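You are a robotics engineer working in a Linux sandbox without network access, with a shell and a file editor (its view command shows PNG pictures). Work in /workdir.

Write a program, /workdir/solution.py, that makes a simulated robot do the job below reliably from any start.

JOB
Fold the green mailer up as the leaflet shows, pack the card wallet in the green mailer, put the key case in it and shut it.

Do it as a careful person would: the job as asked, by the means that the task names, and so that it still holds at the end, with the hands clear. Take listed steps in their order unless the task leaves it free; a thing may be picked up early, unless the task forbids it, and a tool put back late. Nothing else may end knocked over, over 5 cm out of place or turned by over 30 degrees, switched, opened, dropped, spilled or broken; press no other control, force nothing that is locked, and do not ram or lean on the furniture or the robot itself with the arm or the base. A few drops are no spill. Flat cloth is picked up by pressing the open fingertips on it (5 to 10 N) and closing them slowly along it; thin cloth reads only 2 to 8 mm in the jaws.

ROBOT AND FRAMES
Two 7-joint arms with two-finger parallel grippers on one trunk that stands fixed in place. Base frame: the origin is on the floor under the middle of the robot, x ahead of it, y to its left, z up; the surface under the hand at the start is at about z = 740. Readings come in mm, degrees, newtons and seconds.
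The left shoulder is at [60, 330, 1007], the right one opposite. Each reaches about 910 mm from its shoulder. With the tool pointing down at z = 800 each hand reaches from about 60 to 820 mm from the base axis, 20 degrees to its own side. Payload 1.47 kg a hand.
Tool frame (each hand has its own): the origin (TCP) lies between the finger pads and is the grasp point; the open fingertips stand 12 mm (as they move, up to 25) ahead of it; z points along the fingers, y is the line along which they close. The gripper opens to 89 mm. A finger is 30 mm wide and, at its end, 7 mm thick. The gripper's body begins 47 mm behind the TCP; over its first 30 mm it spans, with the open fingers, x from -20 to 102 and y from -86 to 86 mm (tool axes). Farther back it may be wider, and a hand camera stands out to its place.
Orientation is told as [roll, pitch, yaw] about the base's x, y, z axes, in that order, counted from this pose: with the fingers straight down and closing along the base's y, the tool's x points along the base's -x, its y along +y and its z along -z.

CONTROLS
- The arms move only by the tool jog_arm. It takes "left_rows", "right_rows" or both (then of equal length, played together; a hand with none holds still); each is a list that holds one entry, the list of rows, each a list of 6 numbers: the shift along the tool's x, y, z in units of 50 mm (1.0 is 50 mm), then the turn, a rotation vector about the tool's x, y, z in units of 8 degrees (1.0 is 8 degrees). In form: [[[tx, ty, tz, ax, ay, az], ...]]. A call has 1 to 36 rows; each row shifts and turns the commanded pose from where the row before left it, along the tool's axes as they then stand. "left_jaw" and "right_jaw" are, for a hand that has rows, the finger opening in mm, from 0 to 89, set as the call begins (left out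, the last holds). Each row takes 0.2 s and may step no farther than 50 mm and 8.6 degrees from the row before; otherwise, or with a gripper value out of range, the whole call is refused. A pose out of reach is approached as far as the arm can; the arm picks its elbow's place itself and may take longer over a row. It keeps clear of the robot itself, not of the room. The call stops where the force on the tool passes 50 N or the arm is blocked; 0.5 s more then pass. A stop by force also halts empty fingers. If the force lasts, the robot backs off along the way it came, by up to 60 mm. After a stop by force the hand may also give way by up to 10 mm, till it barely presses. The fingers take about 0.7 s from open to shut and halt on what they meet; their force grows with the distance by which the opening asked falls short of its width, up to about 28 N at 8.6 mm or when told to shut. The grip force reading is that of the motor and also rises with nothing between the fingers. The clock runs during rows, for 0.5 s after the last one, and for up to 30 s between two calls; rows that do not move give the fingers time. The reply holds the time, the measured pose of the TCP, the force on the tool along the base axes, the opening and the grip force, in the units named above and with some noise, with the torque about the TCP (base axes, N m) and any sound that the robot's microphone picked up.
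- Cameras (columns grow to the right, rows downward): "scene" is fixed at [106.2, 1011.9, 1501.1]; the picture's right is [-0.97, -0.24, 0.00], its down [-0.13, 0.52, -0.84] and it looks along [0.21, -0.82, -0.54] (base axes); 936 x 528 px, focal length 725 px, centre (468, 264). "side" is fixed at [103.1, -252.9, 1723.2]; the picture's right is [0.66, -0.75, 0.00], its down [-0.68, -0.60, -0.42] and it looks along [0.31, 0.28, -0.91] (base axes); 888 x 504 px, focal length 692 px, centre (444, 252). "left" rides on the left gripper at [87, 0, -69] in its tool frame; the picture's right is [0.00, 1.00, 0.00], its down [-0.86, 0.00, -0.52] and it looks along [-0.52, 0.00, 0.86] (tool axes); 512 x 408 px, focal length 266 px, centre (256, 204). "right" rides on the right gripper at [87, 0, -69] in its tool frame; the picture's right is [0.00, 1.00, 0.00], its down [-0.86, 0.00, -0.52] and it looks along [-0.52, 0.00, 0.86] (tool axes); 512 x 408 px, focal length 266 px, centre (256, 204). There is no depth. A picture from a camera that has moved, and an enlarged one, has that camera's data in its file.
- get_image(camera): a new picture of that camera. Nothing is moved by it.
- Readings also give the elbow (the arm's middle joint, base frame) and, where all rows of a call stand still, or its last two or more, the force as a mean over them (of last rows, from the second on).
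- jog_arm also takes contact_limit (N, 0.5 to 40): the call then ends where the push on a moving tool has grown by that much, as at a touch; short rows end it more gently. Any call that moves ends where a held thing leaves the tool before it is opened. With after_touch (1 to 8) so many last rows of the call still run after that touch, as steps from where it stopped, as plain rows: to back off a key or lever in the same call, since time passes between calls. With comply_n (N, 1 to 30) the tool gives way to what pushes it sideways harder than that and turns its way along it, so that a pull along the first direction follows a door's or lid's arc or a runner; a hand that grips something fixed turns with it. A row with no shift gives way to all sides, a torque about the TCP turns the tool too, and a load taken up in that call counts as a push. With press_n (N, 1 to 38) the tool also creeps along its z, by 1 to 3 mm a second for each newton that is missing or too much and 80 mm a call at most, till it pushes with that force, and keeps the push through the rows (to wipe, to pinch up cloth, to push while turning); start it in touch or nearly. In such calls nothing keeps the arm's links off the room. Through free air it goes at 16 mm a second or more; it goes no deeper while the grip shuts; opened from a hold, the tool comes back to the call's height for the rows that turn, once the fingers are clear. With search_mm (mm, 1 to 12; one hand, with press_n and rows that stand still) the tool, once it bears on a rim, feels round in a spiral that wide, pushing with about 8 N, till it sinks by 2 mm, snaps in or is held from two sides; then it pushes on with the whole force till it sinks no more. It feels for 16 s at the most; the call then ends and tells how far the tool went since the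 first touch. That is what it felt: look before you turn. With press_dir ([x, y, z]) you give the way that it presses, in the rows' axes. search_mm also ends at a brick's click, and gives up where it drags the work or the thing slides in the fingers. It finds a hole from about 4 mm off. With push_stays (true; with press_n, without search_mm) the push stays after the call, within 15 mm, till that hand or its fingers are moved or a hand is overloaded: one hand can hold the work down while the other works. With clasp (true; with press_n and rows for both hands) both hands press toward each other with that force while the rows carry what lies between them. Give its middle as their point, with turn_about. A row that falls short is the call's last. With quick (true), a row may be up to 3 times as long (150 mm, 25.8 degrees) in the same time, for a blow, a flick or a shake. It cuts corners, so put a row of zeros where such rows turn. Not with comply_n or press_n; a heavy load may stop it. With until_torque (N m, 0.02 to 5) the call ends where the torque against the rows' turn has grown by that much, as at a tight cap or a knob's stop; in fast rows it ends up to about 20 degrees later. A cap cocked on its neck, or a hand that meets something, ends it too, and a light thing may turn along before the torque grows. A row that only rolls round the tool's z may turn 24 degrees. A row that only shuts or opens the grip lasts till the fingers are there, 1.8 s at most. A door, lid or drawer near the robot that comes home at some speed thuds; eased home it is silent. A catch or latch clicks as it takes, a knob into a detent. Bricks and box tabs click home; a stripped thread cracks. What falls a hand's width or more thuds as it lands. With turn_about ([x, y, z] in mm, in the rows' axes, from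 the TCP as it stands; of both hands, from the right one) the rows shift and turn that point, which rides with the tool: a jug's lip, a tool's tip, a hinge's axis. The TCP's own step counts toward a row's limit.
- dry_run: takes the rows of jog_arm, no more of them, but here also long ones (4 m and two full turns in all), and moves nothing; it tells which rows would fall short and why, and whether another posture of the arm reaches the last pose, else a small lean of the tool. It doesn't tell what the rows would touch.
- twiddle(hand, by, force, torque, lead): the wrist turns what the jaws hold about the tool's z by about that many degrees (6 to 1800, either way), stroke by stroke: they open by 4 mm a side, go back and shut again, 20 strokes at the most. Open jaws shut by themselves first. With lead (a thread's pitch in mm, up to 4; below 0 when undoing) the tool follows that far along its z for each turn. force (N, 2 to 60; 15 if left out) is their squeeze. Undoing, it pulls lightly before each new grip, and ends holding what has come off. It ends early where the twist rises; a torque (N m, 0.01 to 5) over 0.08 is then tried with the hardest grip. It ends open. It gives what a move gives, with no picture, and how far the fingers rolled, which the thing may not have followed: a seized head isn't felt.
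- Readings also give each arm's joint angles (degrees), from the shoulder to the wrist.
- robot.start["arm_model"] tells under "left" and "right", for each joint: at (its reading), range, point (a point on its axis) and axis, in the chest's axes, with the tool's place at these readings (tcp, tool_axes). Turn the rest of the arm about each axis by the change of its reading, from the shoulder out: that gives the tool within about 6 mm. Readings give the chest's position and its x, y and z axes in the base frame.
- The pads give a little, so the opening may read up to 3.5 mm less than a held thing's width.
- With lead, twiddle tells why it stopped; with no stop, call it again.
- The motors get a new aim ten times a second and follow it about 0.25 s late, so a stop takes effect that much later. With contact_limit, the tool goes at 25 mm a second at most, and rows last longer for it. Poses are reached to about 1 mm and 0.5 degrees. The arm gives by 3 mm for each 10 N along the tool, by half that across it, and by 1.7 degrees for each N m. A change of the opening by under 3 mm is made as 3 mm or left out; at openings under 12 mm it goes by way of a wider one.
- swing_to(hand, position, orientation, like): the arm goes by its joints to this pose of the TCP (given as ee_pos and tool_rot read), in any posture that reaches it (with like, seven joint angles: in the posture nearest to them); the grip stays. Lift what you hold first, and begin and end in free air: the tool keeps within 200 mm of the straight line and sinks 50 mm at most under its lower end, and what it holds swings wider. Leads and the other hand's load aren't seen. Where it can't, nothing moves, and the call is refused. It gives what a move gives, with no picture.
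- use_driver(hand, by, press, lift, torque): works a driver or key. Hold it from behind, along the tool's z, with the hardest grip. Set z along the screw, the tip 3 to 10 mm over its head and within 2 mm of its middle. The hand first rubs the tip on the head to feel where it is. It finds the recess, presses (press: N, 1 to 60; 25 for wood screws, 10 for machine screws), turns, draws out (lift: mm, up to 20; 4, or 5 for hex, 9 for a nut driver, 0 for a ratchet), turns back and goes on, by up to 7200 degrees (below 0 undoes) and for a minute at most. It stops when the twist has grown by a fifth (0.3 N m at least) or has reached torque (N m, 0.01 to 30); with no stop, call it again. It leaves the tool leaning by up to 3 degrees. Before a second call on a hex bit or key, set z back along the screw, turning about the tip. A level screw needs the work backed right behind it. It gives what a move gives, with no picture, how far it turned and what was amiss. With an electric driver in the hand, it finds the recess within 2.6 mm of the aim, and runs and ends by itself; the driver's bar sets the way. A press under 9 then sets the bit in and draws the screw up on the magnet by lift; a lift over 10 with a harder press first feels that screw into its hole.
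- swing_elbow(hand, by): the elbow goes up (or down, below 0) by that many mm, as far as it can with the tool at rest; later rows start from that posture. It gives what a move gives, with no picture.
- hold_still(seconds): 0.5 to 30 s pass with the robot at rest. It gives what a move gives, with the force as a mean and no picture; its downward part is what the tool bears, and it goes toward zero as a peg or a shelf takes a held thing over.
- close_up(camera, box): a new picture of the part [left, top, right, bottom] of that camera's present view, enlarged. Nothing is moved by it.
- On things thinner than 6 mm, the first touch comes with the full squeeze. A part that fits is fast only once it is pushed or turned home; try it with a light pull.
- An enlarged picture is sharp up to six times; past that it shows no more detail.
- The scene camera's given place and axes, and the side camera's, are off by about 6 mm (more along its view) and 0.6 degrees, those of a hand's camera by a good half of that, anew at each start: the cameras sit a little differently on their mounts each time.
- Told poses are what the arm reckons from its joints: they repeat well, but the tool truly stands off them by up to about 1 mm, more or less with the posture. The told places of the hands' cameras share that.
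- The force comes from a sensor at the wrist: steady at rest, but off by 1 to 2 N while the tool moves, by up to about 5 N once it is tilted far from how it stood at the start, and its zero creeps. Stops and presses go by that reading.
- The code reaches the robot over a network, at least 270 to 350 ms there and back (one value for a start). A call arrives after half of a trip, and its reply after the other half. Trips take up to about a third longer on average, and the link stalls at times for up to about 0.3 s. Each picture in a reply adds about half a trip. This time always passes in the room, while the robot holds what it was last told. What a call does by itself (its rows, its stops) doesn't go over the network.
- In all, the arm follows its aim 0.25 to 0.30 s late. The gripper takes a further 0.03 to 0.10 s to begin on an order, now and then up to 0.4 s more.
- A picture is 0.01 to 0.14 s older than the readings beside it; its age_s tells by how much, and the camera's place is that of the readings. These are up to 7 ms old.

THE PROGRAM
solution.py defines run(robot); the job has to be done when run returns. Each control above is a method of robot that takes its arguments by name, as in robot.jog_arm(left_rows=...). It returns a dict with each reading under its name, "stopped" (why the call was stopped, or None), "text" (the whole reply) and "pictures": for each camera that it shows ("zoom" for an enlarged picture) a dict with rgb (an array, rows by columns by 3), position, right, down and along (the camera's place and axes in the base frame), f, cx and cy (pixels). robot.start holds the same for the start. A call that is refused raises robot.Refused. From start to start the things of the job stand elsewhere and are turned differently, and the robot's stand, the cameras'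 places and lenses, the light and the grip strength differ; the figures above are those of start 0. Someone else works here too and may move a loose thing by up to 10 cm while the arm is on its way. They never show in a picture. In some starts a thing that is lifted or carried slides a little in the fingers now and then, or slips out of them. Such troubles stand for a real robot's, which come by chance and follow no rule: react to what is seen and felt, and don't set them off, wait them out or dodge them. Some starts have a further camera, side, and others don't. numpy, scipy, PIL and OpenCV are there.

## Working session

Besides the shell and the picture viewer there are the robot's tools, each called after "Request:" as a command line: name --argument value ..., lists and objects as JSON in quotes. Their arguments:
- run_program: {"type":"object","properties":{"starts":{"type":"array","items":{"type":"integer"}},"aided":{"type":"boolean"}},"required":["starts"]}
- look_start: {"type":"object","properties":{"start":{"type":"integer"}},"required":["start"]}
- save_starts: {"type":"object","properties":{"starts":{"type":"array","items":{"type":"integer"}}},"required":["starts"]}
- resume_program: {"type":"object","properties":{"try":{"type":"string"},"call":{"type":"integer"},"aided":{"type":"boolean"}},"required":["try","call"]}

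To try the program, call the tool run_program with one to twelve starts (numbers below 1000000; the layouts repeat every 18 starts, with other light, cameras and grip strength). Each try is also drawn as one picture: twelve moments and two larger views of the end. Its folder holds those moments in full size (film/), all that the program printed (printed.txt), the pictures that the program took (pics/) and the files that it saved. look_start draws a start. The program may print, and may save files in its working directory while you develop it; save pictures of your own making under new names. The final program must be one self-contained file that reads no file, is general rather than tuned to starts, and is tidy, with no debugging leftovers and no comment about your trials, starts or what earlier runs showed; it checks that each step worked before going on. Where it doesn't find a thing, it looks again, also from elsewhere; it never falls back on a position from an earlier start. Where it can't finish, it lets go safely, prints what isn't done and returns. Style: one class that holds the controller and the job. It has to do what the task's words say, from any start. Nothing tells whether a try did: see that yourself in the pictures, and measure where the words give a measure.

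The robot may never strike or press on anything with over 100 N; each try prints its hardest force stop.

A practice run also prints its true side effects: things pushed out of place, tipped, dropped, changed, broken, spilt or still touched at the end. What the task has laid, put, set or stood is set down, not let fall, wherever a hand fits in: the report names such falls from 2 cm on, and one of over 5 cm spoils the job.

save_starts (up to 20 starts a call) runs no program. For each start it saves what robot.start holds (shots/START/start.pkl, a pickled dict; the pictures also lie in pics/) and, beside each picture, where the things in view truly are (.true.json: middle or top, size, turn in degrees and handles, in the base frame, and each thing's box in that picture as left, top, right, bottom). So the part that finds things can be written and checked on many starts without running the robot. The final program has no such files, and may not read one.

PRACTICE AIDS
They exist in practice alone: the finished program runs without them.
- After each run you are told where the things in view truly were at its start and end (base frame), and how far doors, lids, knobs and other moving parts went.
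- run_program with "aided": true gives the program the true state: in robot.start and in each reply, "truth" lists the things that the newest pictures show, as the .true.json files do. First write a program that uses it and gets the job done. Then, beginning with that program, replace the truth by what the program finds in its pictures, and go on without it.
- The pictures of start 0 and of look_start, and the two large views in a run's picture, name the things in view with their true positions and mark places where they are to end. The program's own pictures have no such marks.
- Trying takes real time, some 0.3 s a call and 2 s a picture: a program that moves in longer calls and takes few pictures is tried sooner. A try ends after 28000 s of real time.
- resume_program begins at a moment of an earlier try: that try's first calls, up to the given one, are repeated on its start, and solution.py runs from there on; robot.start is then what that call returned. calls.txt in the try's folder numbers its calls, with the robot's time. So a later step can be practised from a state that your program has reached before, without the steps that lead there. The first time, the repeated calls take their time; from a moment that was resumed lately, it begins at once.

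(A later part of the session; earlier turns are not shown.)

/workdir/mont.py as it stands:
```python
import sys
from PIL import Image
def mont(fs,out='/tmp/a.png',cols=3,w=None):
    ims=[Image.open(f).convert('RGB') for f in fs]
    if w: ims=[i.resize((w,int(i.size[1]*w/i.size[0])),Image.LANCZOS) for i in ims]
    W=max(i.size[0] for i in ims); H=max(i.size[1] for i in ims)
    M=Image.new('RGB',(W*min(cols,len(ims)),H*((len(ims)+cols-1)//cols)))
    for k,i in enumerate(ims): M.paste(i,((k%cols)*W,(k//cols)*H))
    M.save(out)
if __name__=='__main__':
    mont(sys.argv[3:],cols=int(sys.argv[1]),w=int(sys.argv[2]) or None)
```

Request:
run_program --starts '[103,107,109,112,113,115]'

```text
start 103: the program ran to its end; ended at 1259 s after 439 calls; force stops 0; side effects: none; picture: runs/070_start103/film.png
truly, at the start (base frame, mm): green mailer middle [447.0, 29.0, 741.0], turned -90.0 degrees; card wallet middle [654.0, 285.0, 748.0], turned 105.0 degrees; green mailer inside top [451.0, 29.0, 743.0], turned -90.0 degrees; key case middle [582.0, -198.0, 748.0], turned -7.0 degrees; green mailer left wall top middle [446.0, 182.0, 741.0], turned to 0.0 degrees (shut 90.0, open 0.0); green mailer left inner wall middle [446.0, 213.0, 741.0], turned to 0.0 degrees (shut 90.0, open 0.0); green mailer left outer wall middle [447.0, 149.0, 741.0], turned to -0.0 degrees (shut 90.0, open 0.0); green mailer left front ear middle [365.0, 140.0, 741.0], turned to -0.0 degrees (shut 90.0, open 0.0); green mailer right inner wall middle [449.0, -155.0, 741.0], turned to 0.0 degrees (shut 90.0, open 0.0); green mailer right wall top middle [449.0, -123.0, 741.0], turned to 0.0 degrees (shut 90.0, open 0.0); green mailer left back ear middle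 [528.0, 141.0, 741.0], turned to 0.0 degrees (shut 90.0, open 0.0); green mailer right outer wall middle [448.0, -91.0, 741.0], turned to -0.0 degrees (shut 90.0, open 0.0); green mailer right front ear middle [367.0, -82.0, 741.0], turned to -0.0 degrees (shut 90.0, open 0.0); green mailer right back ear middle [530.0, -81.0, 741.0], turned to 0.0 degrees (shut 90.0, open 0.0); green mailer front wall middle [365.0, 29.0, 741.0], turned to 0.0 degrees (shut 90.0, open 0.0); green mailer back wall middle [531.0, 30.0, 741.0], turned to -0.0 degrees (shut 90.0, open 0.0)
truly, at the end (base frame, mm): green mailer middle [435.0, 26.0, 741.0], turned -88.0 degrees; card wallet middle [435.0, 29.0, 751.0], turned 2.0 degrees; green mailer inside top [439.0, 26.0, 743.0], turned -88.0 degrees; key case middle [436.0, 24.0, 767.0], turned 2.0 degrees; green mailer left wall top middle [433.0, 114.0, 799.0], turned to 92.8 degrees (shut 90.0, open 0.0); green mailer right wall top middle [438.0, -62.0, 800.0], turned to 89.2 degrees (shut 90.0, open 0.0); green mailer left lid wing middle [434.0, 105.0, 776.0], turned to 91.5 degrees (shut 90.0, open 0.0); green mailer right lid wing middle [438.0, -54.0, 776.0], turned to 89.7 degrees (shut 90.0, open 0.0); green mailer left outer wall middle [433.0, 117.0, 771.0], turned to 89.5 degrees (shut 90.0, open 0.0); green mailer right outer wall middle [438.0, -65.0, 771.0], turned to 89.5 degrees (shut 90.0, open 0.0); green mailer right inner wall middle [438.0, -58.0, 771.0], turned to 90.1 degrees (shut 90.0, open 0.0); green mailer left inner wall middle [433.0, 110.0, 771.0], turned to 86.5 degrees (shut 90.0, open 0.0); green mailer left back ear middle [463.0, 114.0, 769.0], turned to 89.5 degrees (shut 90.0, open 0.0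); green mailer right front ear middle [407.0, -63.0, 769.0], turned to 89.5 degrees (shut 90.0, open 0.0); green mailer left front ear middle [402.0, 113.0, 769.0], turned to 89.5 degrees (shut 90.0, open 0.0); green mailer lid middle [436.0, 26.0, 797.0], turned to 91.2 degrees (shut 90.0, open 0.0)
truly, parts that move: green mailer left wall top turns from 90 (shut) to 0 (open) degrees: 0 at the start, 0 to 99.1 on the way, 92.8 at the end; green mailer left inner wall turns from 90 (shut) to 0 (open) degrees: 0 at the start, 0 to 109.5 on the way, 86.5 at the end; green mailer left outer wall turns from 90 (shut) to 0 (open) degrees: -0 at the start, -0 to 90.5 on the way, 89.5 at the end; green mailer left front ear turns from 90 (shut) to 0 (open) degrees: -0 at the start, -27.7 to 151.9 on the way, 89.5 at the end; green mailer right inner wall turns from 90 (shut) to 0 (open) degrees: 0 at the start, 0 to 107.8 on the way, 90.1 at the end; green mailer right wall top turns from 90 (shut) to 0 (open) degrees: 0 at the start, -0.3 to 97.1 on the way, 89.2 at the end; green mailer left back ear turns from 90 (shut) to 0 (open) degrees: 0 at the start, -27.9 to 150.7 on the way, 89.5 at the end; green mailer right outer wall turns from 90 (shut) to 0 (open) degrees: -0 at the start, -0 to 90.5 on the way, 89.5 at the end
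done: the mailer is folded, packed and shut

start 107: the program ran to its end; ended at 1432 s after 487 calls; force stops 0; side effects: none; picture: runs/070_start107/film.png
truly, at the start (base frame, mm): green mailer middle [478.0, 4.0, 741.0], turned -53.0 degrees; card wallet middle [590.0, 270.0, 748.0], turned 20.0 degrees; green mailer inside top [481.0, 7.0, 743.0], turned -53.0 degrees; key case middle [545.0, -246.0, 748.0], turned 28.0 degrees; green mailer left lid wing middle [549.0, 184.0, 741.0], turned to 0.0 degrees (shut 90.0, open 0.0); thread reel middle [610.0, 365.0, 764.0], turned -90.0 degrees; leather jaw cover middle [515.0, 375.0, 751.0], turned -102.0 degrees; green mailer right front ear middle [480.0, -134.0, 741.0], turned to -0.0 degrees (shut 90.0, open 0.0); green mailer left back ear middle [476.0, 142.0, 741.0], turned to 0.0 degrees (shut 90.0, open 0.0); green mailer tuck flap middle [671.0, 150.0, 741.0], turned to -0.0 degrees (shut 90.0, open 0.0); green mailer lid middle [609.0, 103.0, 741.0], turned to -0.0 degrees (shut 90.0, open 0.0); green mailer right inner wall middle [589.0, -143.0, 741.0], turned to 0.0 degrees (shut 90.0, open 0.0); green mailer right wall top middle [570.0, -117.0, 741.0], turned to 0.0 degrees (shut 90.0, open 0.0); thread reel middle [610.0, 440.0, 764.0], turned -90.0 degrees; green mailer right outer wall middle [550.0, -92.0, 741.0], turned to -0.0 degrees (shut 90.0, open 0.0); pin knob middle [430.0, 378.0, 749.0], turned 90.0 degrees
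truly, at the end (base frame, mm): green mailer middle [448.0, -1.0, 741.0], turned -90.0 degrees; card wallet middle [447.0, 0.0, 751.0], turned 0.0 degrees; green mailer inside top [452.0, -1.0, 743.0], turned -90.0 degrees; key case middle [447.0, 1.0, 767.0], turned 180.0 degrees; green mailer right wall top middle [447.0, -88.0, 800.0], turned to 88.6 degrees (shut 90.0, open 0.0); green mailer left wall top middle [448.0, 87.0, 800.0], turned to 88.0 degrees (shut 90.0, open 0.0); green mailer right lid wing middle [448.0, -80.0, 776.0], turned to 91.5 degrees (shut 90.0, open 0.0); green mailer left lid wing middle [449.0, 79.0, 776.0], turned to 88.9 degrees (shut 90.0, open 0.0); green mailer right outer wall middle [447.0, -92.0, 771.0], turned to 89.5 degrees (shut 90.0, open 0.0); green mailer left outer wall middle [448.0, 90.0, 771.0], turned to 89.5 degrees (shut 90.0, open 0.0); green mailer right inner wall middle [447.0, -85.0, 771.0], turned to 90.7 degrees (shut 90.0, open 0.0); green mailer left inner wall middle [448.0, 83.0, 771.0], turned to 91.2 degrees (shut 90.0, open 0.0); green mailer right back ear middle [477.0, -89.0, 769.0], turned to 89.5 degrees (shut 90.0, open 0.0); green mailer right front ear middle [417.0, -88.0, 769.0], turned to 89.5 degrees (shut 90.0, open 0.0); green mailer left back ear middle [478.0, 87.0, 769.0], turned to 89.5 degrees (shut 90.0, open 0.0); green mailer left front ear middle [418.0, 87.0, 769.0], turned to 89.5 degrees (shut 90.0, open 0.0)
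truly, parts that move: green mailer left lid wing turns from 90 (shut) to 0 (open) degrees: 0 at the start, -24.6 to 149.5 on the way, 88.9 at the end; green mailer right front ear turns from 90 (shut) to 0 (open) degrees: -0 at the start, -27.9 to 153.3 on the way, 89.5 at the end; green mailer left back ear turns from 90 (shut) to 0 (open) degrees: 0 at the start, -36.6 to 147 on the way, 89.5 at the end; green mailer tuck flap turns from 90 (shut) to 0 (open) degrees: -0 at the start, -0.5 to 115.8 on the way, 88.3 at the end; green mailer lid turns from 90 (shut) to 0 (open) degrees: -0 at the start, -61.4 to 91.3 on the way, 91.3 at the end; green mailer right inner wall turns from 90 (shut) to 0 (open) degrees: 0 at the start, 0 to 109.4 on the way, 90.7 at the end; green mailer right wall top turns from 90 (shut) to 0 (open) degrees: 0 at the start, -0.3 to 99.4 on the way, 88.6 at the end; green mailer right outer wall turns from 90 (shut) to 0 (open) degrees: -0 at the start, -0 to 90.5 on the way, 89.5 at the end
done: the mailer is folded, packed and shut

start 109: the program ran to its end; ended at 1372 s after 476 calls; force stops 0; side effects: none; picture: runs/070_start109/film.png
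truly, at the start (base frame, mm): green mailer middle [362.0, -48.0, 741.0], turned -117.0 degrees; card wallet middle [584.0, 105.0, 748.0], turned 68.0 degrees; green mailer inside top [366.0, -50.0, 743.0], turned -117.0 degrees; key case middle [422.0, -352.0, 748.0], turned 87.0 degrees; green mailer left inner wall middle [446.0, 116.0, 741.0], turned to 0.0 degrees (shut 90.0, open 0.0); green mailer left wall top middle [431.0, 88.0, 741.0], turned to 0.0 degrees (shut 90.0, open 0.0); green mailer left outer wall middle [417.0, 59.0, 741.0], turned to -0.0 degrees (shut 90.0, open 0.0); thread reel middle [510.0, 265.0, 764.0], turned -90.0 degrees; leather jaw cover middle [415.0, 275.0, 751.0], turned -102.0 degrees; green mailer left front ear middle [340.0, 88.0, 741.0], turned to -0.0 degrees (shut 90.0, open 0.0); green mailer right back ear middle [385.0, -184.0, 741.0], turned to 0.0 degrees (shut 90.0, open 0.0); green mailer left back ear middle [485.0, 14.0, 741.0], turned to 0.0 degrees (shut 90.0, open 0.0); green mailer right lid wing middle [464.0, -213.0, 741.0], turned to 0.0 degrees (shut 90.0, open 0.0); green mailer right wall top middle [293.0, -184.0, 741.0], turned to 0.0 degrees (shut 90.0, open 0.0); green mailer right inner wall middle [279.0, -212.0, 741.0], turned to 0.0 degrees (shut 90.0, open 0.0); green mailer right outer wall middle [308.0, -155.0, 741.0], turned to -0.0 degrees (shut 90.0, open 0.0)
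truly, at the end (base frame, mm): green mailer middle [443.0, -92.0, 741.0], turned -91.0 degrees; card wallet middle [442.0, -92.0, 751.0], turned -1.0 degrees; green mailer inside top [447.0, -92.0, 743.0], turned -91.0 degrees; key case middle [442.0, -95.0, 767.0], turned 179.0 degrees; green mailer right wall top middle [441.0, -180.0, 800.0], turned to 89.0 degrees (shut 90.0, open 0.0); green mailer left wall top middle [444.0, -4.0, 799.0], turned to 91.8 degrees (shut 90.0, open 0.0); green mailer right lid wing middle [442.0, -172.0, 776.0], turned to 89.0 degrees (shut 90.0, open 0.0); green mailer left lid wing middle [445.0, -13.0, 776.0], turned to 90.6 degrees (shut 90.0, open 0.0); green mailer right outer wall middle [441.0, -183.0, 771.0], turned to 89.5 degrees (shut 90.0, open 0.0); green mailer left outer wall middle [444.0, -1.0, 771.0], turned to 89.5 degrees (shut 90.0, open 0.0); green mailer right inner wall middle [441.0, -176.0, 771.0], turned to 90.3 degrees (shut 90.0, open 0.0); green mailer left inner wall middle [444.0, -8.0, 771.0], turned to 87.5 degrees (shut 90.0, open 0.0); green mailer right back ear middle [471.0, -180.0, 769.0], turned to 89.5 degrees (shut 90.0, open 0.0); green mailer left back ear middle [474.0, -5.0, 769.0], turned to 89.5 degrees (shut 90.0, open 0.0); green mailer left front ear middle [414.0, -4.0, 769.0], turned to 89.5 degrees (shut 90.0, open 0.0); green mailer right front ear middle [411.0, -179.0, 769.0], turned to 89.5 degrees (shut 90.0, open 0.0)
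truly, parts that move: green mailer left inner wall turns from 90 (shut) to 0 (open) degrees: 0 at the start, 0 to 109.2 on the way, 87.5 at the end; green mailer left wall top turns from 90 (shut) to 0 (open) degrees: 0 at the start, -0.3 to 98.5 on the way, 91.8 at the end; green mailer left outer wall turns from 90 (shut) to 0 (open) degrees: -0 at the start, -0 to 90.5 on the way, 89.5 at the end; green mailer left front ear turns from 90 (shut) to 0 (open) degrees: -0 at the start, -27.9 to 153.2 on the way, 89.5 at the end; green mailer right back ear turns from 90 (shut) to 0 (open) degrees: 0 at the start, -40.7 to 148.4 on the way, 89.5 at the end; green mailer left back ear turns from 90 (shut) to 0 (open) degrees: 0 at the start, -40.7 to 151.4 on the way, 89.5 at the end; green mailer right lid wing turns from 90 (shut) to 0 (open) degrees: 0 at the start, -7.3 to 150 on the way, 89 at the end; green mailer right wall top turns from 90 (shut) to 0 (open) degrees: 0 at the start, 0 to 99.4 on the way, 89 at the end
done: the mailer is folded, packed and shut

start 112: the program ran to its end; ended at 1313 s after 456 calls; force stops 0; side effects: none; picture: runs/070_start112/film.png
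truly, at the start (base frame, mm): green mailer middle [361.0, 86.0, 741.0], turned -121.0 degrees; card wallet middle [323.0, 343.0, 748.0], turned -179.0 degrees; green mailer inside top [364.0, 84.0, 743.0], turned -121.0 degrees; key case middle [548.0, -201.0, 748.0], turned -126.0 degrees; thread reel middle [560.0, 415.0, 764.0], turned -90.0 degrees; leather jaw cover middle [465.0, 425.0, 751.0], turned -102.0 degrees; thread reel middle [560.0, 490.0, 764.0], turned -90.0 degrees; leather jaw cover middle [465.0, 490.0, 751.0], turned -82.0 degrees; pin knob middle [380.0, 428.0, 749.0], turned 90.0 degrees; pin knob middle [380.0, 490.0, 749.0], turned 90.0 degrees; green mailer right lid wing middle [450.0, -85.0, 741.0], turned to 0.0 degrees (shut 90.0, open 0.0); green mailer left inner wall middle [456.0, 244.0, 741.0], turned to 0.0 degrees (shut 90.0, open 0.0); beeswax block middle [380.0, 563.0, 752.0], turned -102.0 degrees; green mailer right back ear middle [374.0, -51.0, 741.0], turned to 0.0 degrees (shut 90.0, open 0.0); green mailer left wall top middle [439.0, 217.0, 741.0], turned to 0.0 degrees (shut 90.0, open 0.0); draw bar middle [308.0, 534.0, 747.0], turned -90.0 degrees
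truly, at the end (base frame, mm): green mailer middle [445.0, 34.0, 741.0], turned -90.0 degrees; card wallet middle [444.0, 31.0, 751.0], turned 0.0 degrees; green mailer inside top [449.0, 34.0, 743.0], turned -90.0 degrees; key case middle [445.0, 32.0, 767.0], turned 1.0 degrees; green mailer left wall top middle [445.0, 122.0, 799.0], turned to 91.8 degrees (shut 90.0, open 0.0); green mailer right wall top middle [445.0, -54.0, 800.0], turned to 87.6 degrees (shut 90.0, open 0.0); green mailer left lid wing middle [445.0, 113.0, 776.0], turned to 91.1 degrees (shut 90.0, open 0.0); green mailer right lid wing middle [446.0, -46.0, 776.0], turned to 90.0 degrees (shut 90.0, open 0.0); green mailer left outer wall middle [445.0, 125.0, 771.0], turned to 89.5 degrees (shut 90.0, open 0.0); green mailer right outer wall middle [445.0, -57.0, 771.0], turned to 89.5 degrees (shut 90.0, open 0.0); green mailer left inner wall middle [445.0, 118.0, 771.0], turned to 87.5 degrees (shut 90.0, open 0.0); green mailer right inner wall middle [445.0, -50.0, 771.0], turned to 91.7 degrees (shut 90.0, open 0.0); green mailer left back ear middle [474.0, 122.0, 769.0], turned to 89.5 degrees (shut 90.0, open 0.0); green mailer left front ear middle [414.0, 121.0, 769.0], turned to 89.5 degrees (shut 90.0, open 0.0); green mailer right back ear middle [475.0, -54.0, 769.0], turned to 89.5 degrees (shut 90.0, open 0.0); green mailer right front ear middle [415.0, -54.0, 769.0], turned to 89.5 degrees (shut 90.0, open 0.0)
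truly, parts that move: green mailer right lid wing turns from 90 (shut) to 0 (open) degrees: 0 at the start, -9.1 to 151.5 on the way, 90 at the end; green mailer left inner wall turns from 90 (shut) to 0 (open) degrees: 0 at the start, 0 to 106 on the way, 87.5 at the end; green mailer right back ear turns from 90 (shut) to 0 (open) degrees: 0 at the start, -45.8 to 147.7 on the way, 89.5 at the end; green mailer left wall top turns from 90 (shut) to 0 (open) degrees: 0 at the start, -0.3 to 99.3 on the way, 91.8 at the end; green mailer lid turns from 90 (shut) to 0 (open) degrees: -0 at the start, -64.8 to 91.2 on the way, 91.2 at the end; green mailer tuck flap turns from 90 (shut) to 0 (open) degrees: -0 at the start, -0 to 112.9 on the way, 88.3 at the end; green mailer back wall turns from 90 (shut) to 0 (open) degrees: -0 at the start, -0 to 151.2 on the way, 91.3 at the end; green mailer right wall top turns from 90 (shut) to 0 (open) degrees: 0 at the start, 0 to 99.3 on the way, 87.6 at the end
done: the mailer is folded, packed and shut

start 113: the program ran to its end; ended at 1286 s after 451 calls; force stops 0; side effects: none; picture: runs/070_start113/film.png
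truly, at the start (base frame, mm): green mailer middle [435.0, 107.0, 741.0], turned -69.0 degrees; card wallet middle [518.0, 353.0, 748.0], turned -97.0 degrees; green mailer inside top [439.0, 109.0, 743.0], turned -69.0 degrees; key case middle [485.0, -150.0, 748.0], turned -65.0 degrees; green mailer right wall top middle [489.0, -35.0, 741.0], turned to 0.0 degrees (shut 90.0, open 0.0); green mailer right outer wall middle [477.0, -5.0, 741.0], turned to -0.0 degrees (shut 90.0, open 0.0); green mailer right inner wall middle [500.0, -65.0, 741.0], turned to 0.0 degrees (shut 90.0, open 0.0); green mailer right front ear middle [398.0, -26.0, 741.0], turned to -0.0 degrees (shut 90.0, open 0.0); green mailer right back ear middle [551.0, 32.0, 741.0], turned to 0.0 degrees (shut 90.0, open 0.0); green mailer front wall middle [357.0, 78.0, 741.0], turned to 0.0 degrees (shut 90.0, open 0.0); green mailer back wall middle [513.0, 137.0, 741.0], turned to -0.0 degrees (shut 90.0, open 0.0); green mailer right lid wing middle [625.0, 72.0, 741.0], turned to 0.0 degrees (shut 90.0, open 0.0); green mailer left wall top middle [381.0, 250.0, 741.0], turned to 0.0 degrees (shut 90.0, open 0.0); green mailer left inner wall middle [369.0, 279.0, 741.0], turned to 0.0 degrees (shut 90.0, open 0.0); green mailer left outer wall middle [392.0, 219.0, 741.0], turned to -0.0 degrees (shut 90.0, open 0.0); green mailer left back ear middle [472.0, 240.0, 741.0], turned to 0.0 degrees (shut 90.0, open 0.0)
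truly, at the end (base frame, mm): green mailer middle [446.0, 83.0, 741.0], turned -94.0 degrees; card wallet middle [444.0, 85.0, 751.0], turned 176.0 degrees; green mailer inside top [450.0, 83.0, 743.0], turned -94.0 degrees; key case middle [447.0, 83.0, 767.0], turned -3.0 degrees; green mailer left wall top middle [453.0, 171.0, 799.0], turned to 91.6 degrees (shut 90.0, open 0.0); green mailer right wall top middle [440.0, -4.0, 799.0], turned to 91.8 degrees (shut 90.0, open 0.0); green mailer right lid wing middle [441.0, 4.0, 776.0], turned to 90.0 degrees (shut 90.0, open 0.0); green mailer left lid wing middle [453.0, 163.0, 776.0], turned to 89.5 degrees (shut 90.0, open 0.0); green mailer right outer wall middle [439.0, -7.0, 771.0], turned to 89.5 degrees (shut 90.0, open 0.0); green mailer left outer wall middle [453.0, 174.0, 771.0], turned to 89.5 degrees (shut 90.0, open 0.0); green mailer right inner wall middle [440.0, 0.0, 771.0], turned to 87.5 degrees (shut 90.0, open 0.0); green mailer left inner wall middle [453.0, 167.0, 771.0], turned to 87.7 degrees (shut 90.0, open 0.0); green mailer right back ear middle [469.0, -6.0, 769.0], turned to 89.5 degrees (shut 90.0, open 0.0); green mailer left front ear middle [422.0, 173.0, 769.0], turned to 89.5 degrees (shut 90.0, open 0.0); green mailer left back ear middle [483.0, 169.0, 769.0], turned to 89.5 degrees (shut 90.0, open 0.0); green mailer right front ear middle [409.0, -2.0, 769.0], turned to 89.5 degrees (shut 90.0, open 0.0)
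truly, parts that move: green mailer right wall top turns from 90 (shut) to 0 (open) degrees: 0 at the start, -0.3 to 98.7 on the way, 91.8 at the end; green mailer right outer wall turns from 90 (shut) to 0 (open) degrees: -0 at the start, -0 to 90.5 on the way, 89.5 at the end; green mailer right inner wall turns from 90 (shut) to 0 (open) degrees: 0 at the start, 0 to 98.7 on the way, 87.5 at the end; green mailer right front ear turns from 90 (shut) to 0 (open) degrees: -0 at the start, -27 to 153.3 on the way, 89.5 at the end; green mailer right back ear turns from 90 (shut) to 0 (open) degrees: 0 at the start, -34.4 to 150 on the way, 89.5 at the end; green mailer front wall turns from 90 (shut) to 0 (open) degrees: 0 at the start, 0 to 146 on the way, 89.2 at the end; green mailer back wall turns from 90 (shut) to 0 (open) degrees: -0 at the start, -0 to 148.4 on the way, 90.8 at the end; green mailer right lid wing turns from 90 (shut) to 0 (open) degrees: 0 at the start, -5.6 to 151.4 on the way, 90 at the end
done: the mailer is folded, packed and shut

start 115: the program ran to its end; ended at 1389 s after 506 calls; force stops 0; side effects: none; picture: runs/070_start115/film.png
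truly, at the start (base frame, mm): green mailer middle [451.0, -2.0, 741.0], turned -68.0 degrees; card wallet middle [558.0, 241.0, 748.0], turned -172.0 degrees; green mailer inside top [455.0, -1.0, 743.0], turned -68.0 degrees; key case middle [622.0, -242.0, 748.0], turned 48.0 degrees; green mailer left inner wall middle [382.0, 168.0, 741.0], turned to 0.0 degrees (shut 90.0, open 0.0); pin knob middle [480.0, 328.0, 749.0], turned 90.0 degrees; green mailer left wall top middle [394.0, 139.0, 741.0], turned to 0.0 degrees (shut 90.0, open 0.0); green mailer left back ear middle [485.0, 132.0, 741.0], turned to 0.0 degrees (shut 90.0, open 0.0); green mailer left outer wall middle [406.0, 109.0, 741.0], turned to -0.0 degrees (shut 90.0, open 0.0); leather jaw cover middle [565.0, 325.0, 751.0], turned -102.0 degrees; green mailer left lid wing middle [566.0, 153.0, 741.0], turned to 0.0 degrees (shut 90.0, open 0.0); pin knob middle [480.0, 390.0, 749.0], turned 90.0 degrees; green mailer left front ear middle [334.0, 70.0, 741.0], turned to -0.0 degrees (shut 90.0, open 0.0); draw bar middle [408.0, 435.0, 747.0], turned -90.0 degrees; leather jaw cover middle [565.0, 390.0, 751.0], turned -82.0 degrees; thread reel middle [660.0, 315.0, 764.0], turned -90.0 degrees
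truly, at the end (base frame, mm): green mailer middle [449.0, -4.0, 741.0], turned -87.0 degrees; card wallet middle [452.0, -1.0, 751.0], turned -175.0 degrees; green mailer inside top [453.0, -4.0, 743.0], turned -87.0 degrees; key case middle [450.0, -4.0, 767.0], turned -176.0 degrees; green mailer right wall top middle [454.0, -91.0, 800.0], turned to 89.5 degrees (shut 90.0, open 0.0); green mailer left wall top middle [444.0, 84.0, 799.0], turned to 91.2 degrees (shut 90.0, open 0.0); green mailer right lid wing middle [454.0, -83.0, 776.0], turned to 90.0 degrees (shut 90.0, open 0.0); green mailer left lid wing middle [445.0, 76.0, 776.0], turned to 88.9 degrees (shut 90.0, open 0.0); green mailer right outer wall middle [454.0, -95.0, 771.0], turned to 89.5 degrees (shut 90.0, open 0.0); green mailer left outer wall middle [443.0, 87.0, 771.0], turned to 89.5 degrees (shut 90.0, open 0.0); green mailer right inner wall middle [454.0, -88.0, 771.0], turned to 89.8 degrees (shut 90.0, open 0.0); green mailer left inner wall middle [444.0, 80.0, 771.0], turned to 88.1 degrees (shut 90.0, open 0.0); green mailer left back ear middle [473.0, 85.0, 769.0], turned to 89.5 degrees (shut 90.0, open 0.0); green mailer right front ear middle [423.0, -93.0, 769.0], turned to 89.5 degrees (shut 90.0, open 0.0); green mailer right back ear middle [484.0, -89.0, 769.0], turned to 89.5 degrees (shut 90.0, open 0.0); green mailer left front ear middle [413.0, 82.0, 769.0], turned to 89.5 degrees (shut 90.0, open 0.0)
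truly, parts that move: green mailer left inner wall turns from 90 (shut) to 0 (open) degrees: 0 at the start, 0 to 100.6 on the way, 88.1 at the end; green mailer left wall top turns from 90 (shut) to 0 (open) degrees: 0 at the start, 0 to 99 on the way, 91.2 at the end; green mailer left back ear turns from 90 (shut) to 0 (open) degrees: 0 at the start, -27.9 to 147.2 on the way, 89.5 at the end; green mailer left outer wall turns from 90 (shut) to 0 (open) degrees: -0 at the start, -0 to 90.5 on the way, 89.5 at the end; green mailer left lid wing turns from 90 (shut) to 0 (open) degrees: 0 at the start, -23.1 to 148.6 on the way, 88.9 at the end; green mailer left front ear turns from 90 (shut) to 0 (open) degrees: -0 at the start, -27.3 to 152.2 on the way, 89.5 at the end; green mailer right front ear turns from 90 (shut) to 0 (open) degrees: -0 at the start, -27.3 to 152.9 on the way, 89.5 at the end; green mailer right wall top turns from 90 (shut) to 0 (open) degrees: 0 at the start, -0.3 to 91.9 on the way, 89.5 at the end
while trying to lay the key case in its place: stopped in row 6 (right hand): the held thing left the tool; the commanded pose is now the measured one
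done: the mailer is folded, packed and shut
```

```bash
cd /workdir; python3 mont.py 3 460 $(for s in 103 107 109 112 113 115; do ls runs/070_start$s/pics/*zoom.png | tail -1; done); cp /tmp/a.png /tmp/b.png; ls runs/070_start115/pics/*.png | tail -32 | xargs -n1 basename | tr '\n' ' '
```

```text
397_zoom.png 398_left.png 399_left.png 400_right.png 401_left.png 405_left.png 417_zoom.png 418_zoom.png 419_left.png 420_right.png 421_left.png 422_right.png 426_right.png 435_zoom.png 436_zoom.png 437_left.png 438_right.png 442_right.png 455_zoom.png 456_zoom.png 457_left.png 458_right.png 474_zoom.png 475_zoom.png 494_zoom.png 495_zoom.png 514_zoom.png 515_zoom.png 536_zoom.png 537_zoom.png 563_zoom.png 564_zoom.png 
```

View /tmp/b.png

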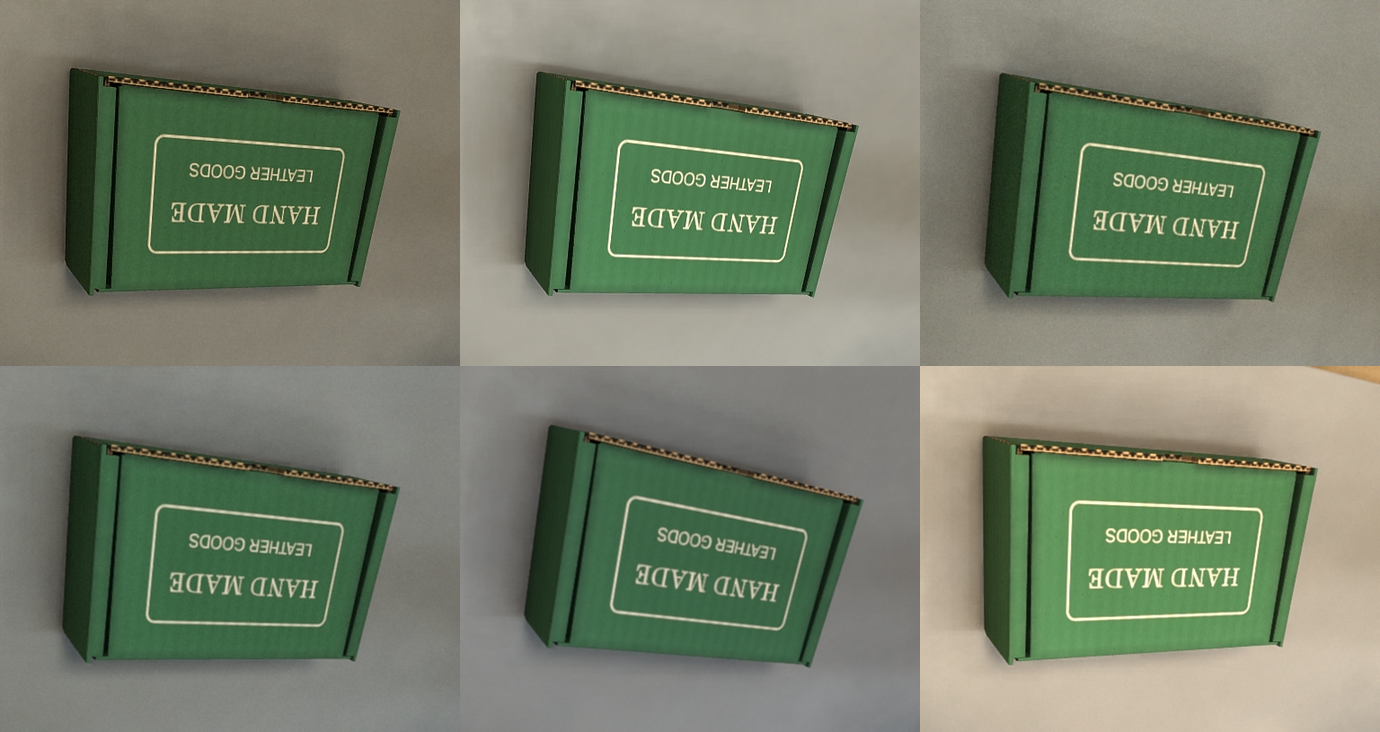

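```bash
cd /workdir && cmp job.py solution.py && cmp job_070.py solution.py && wc -l solution.py && ls runs | tail -12
```

```text
1327 solution.py
066_start50
066_start56
066_start62
067_start50
068_start50
069_start50
070_start103
070_start107
070_start109
070_start112
070_start113
070_start115
```

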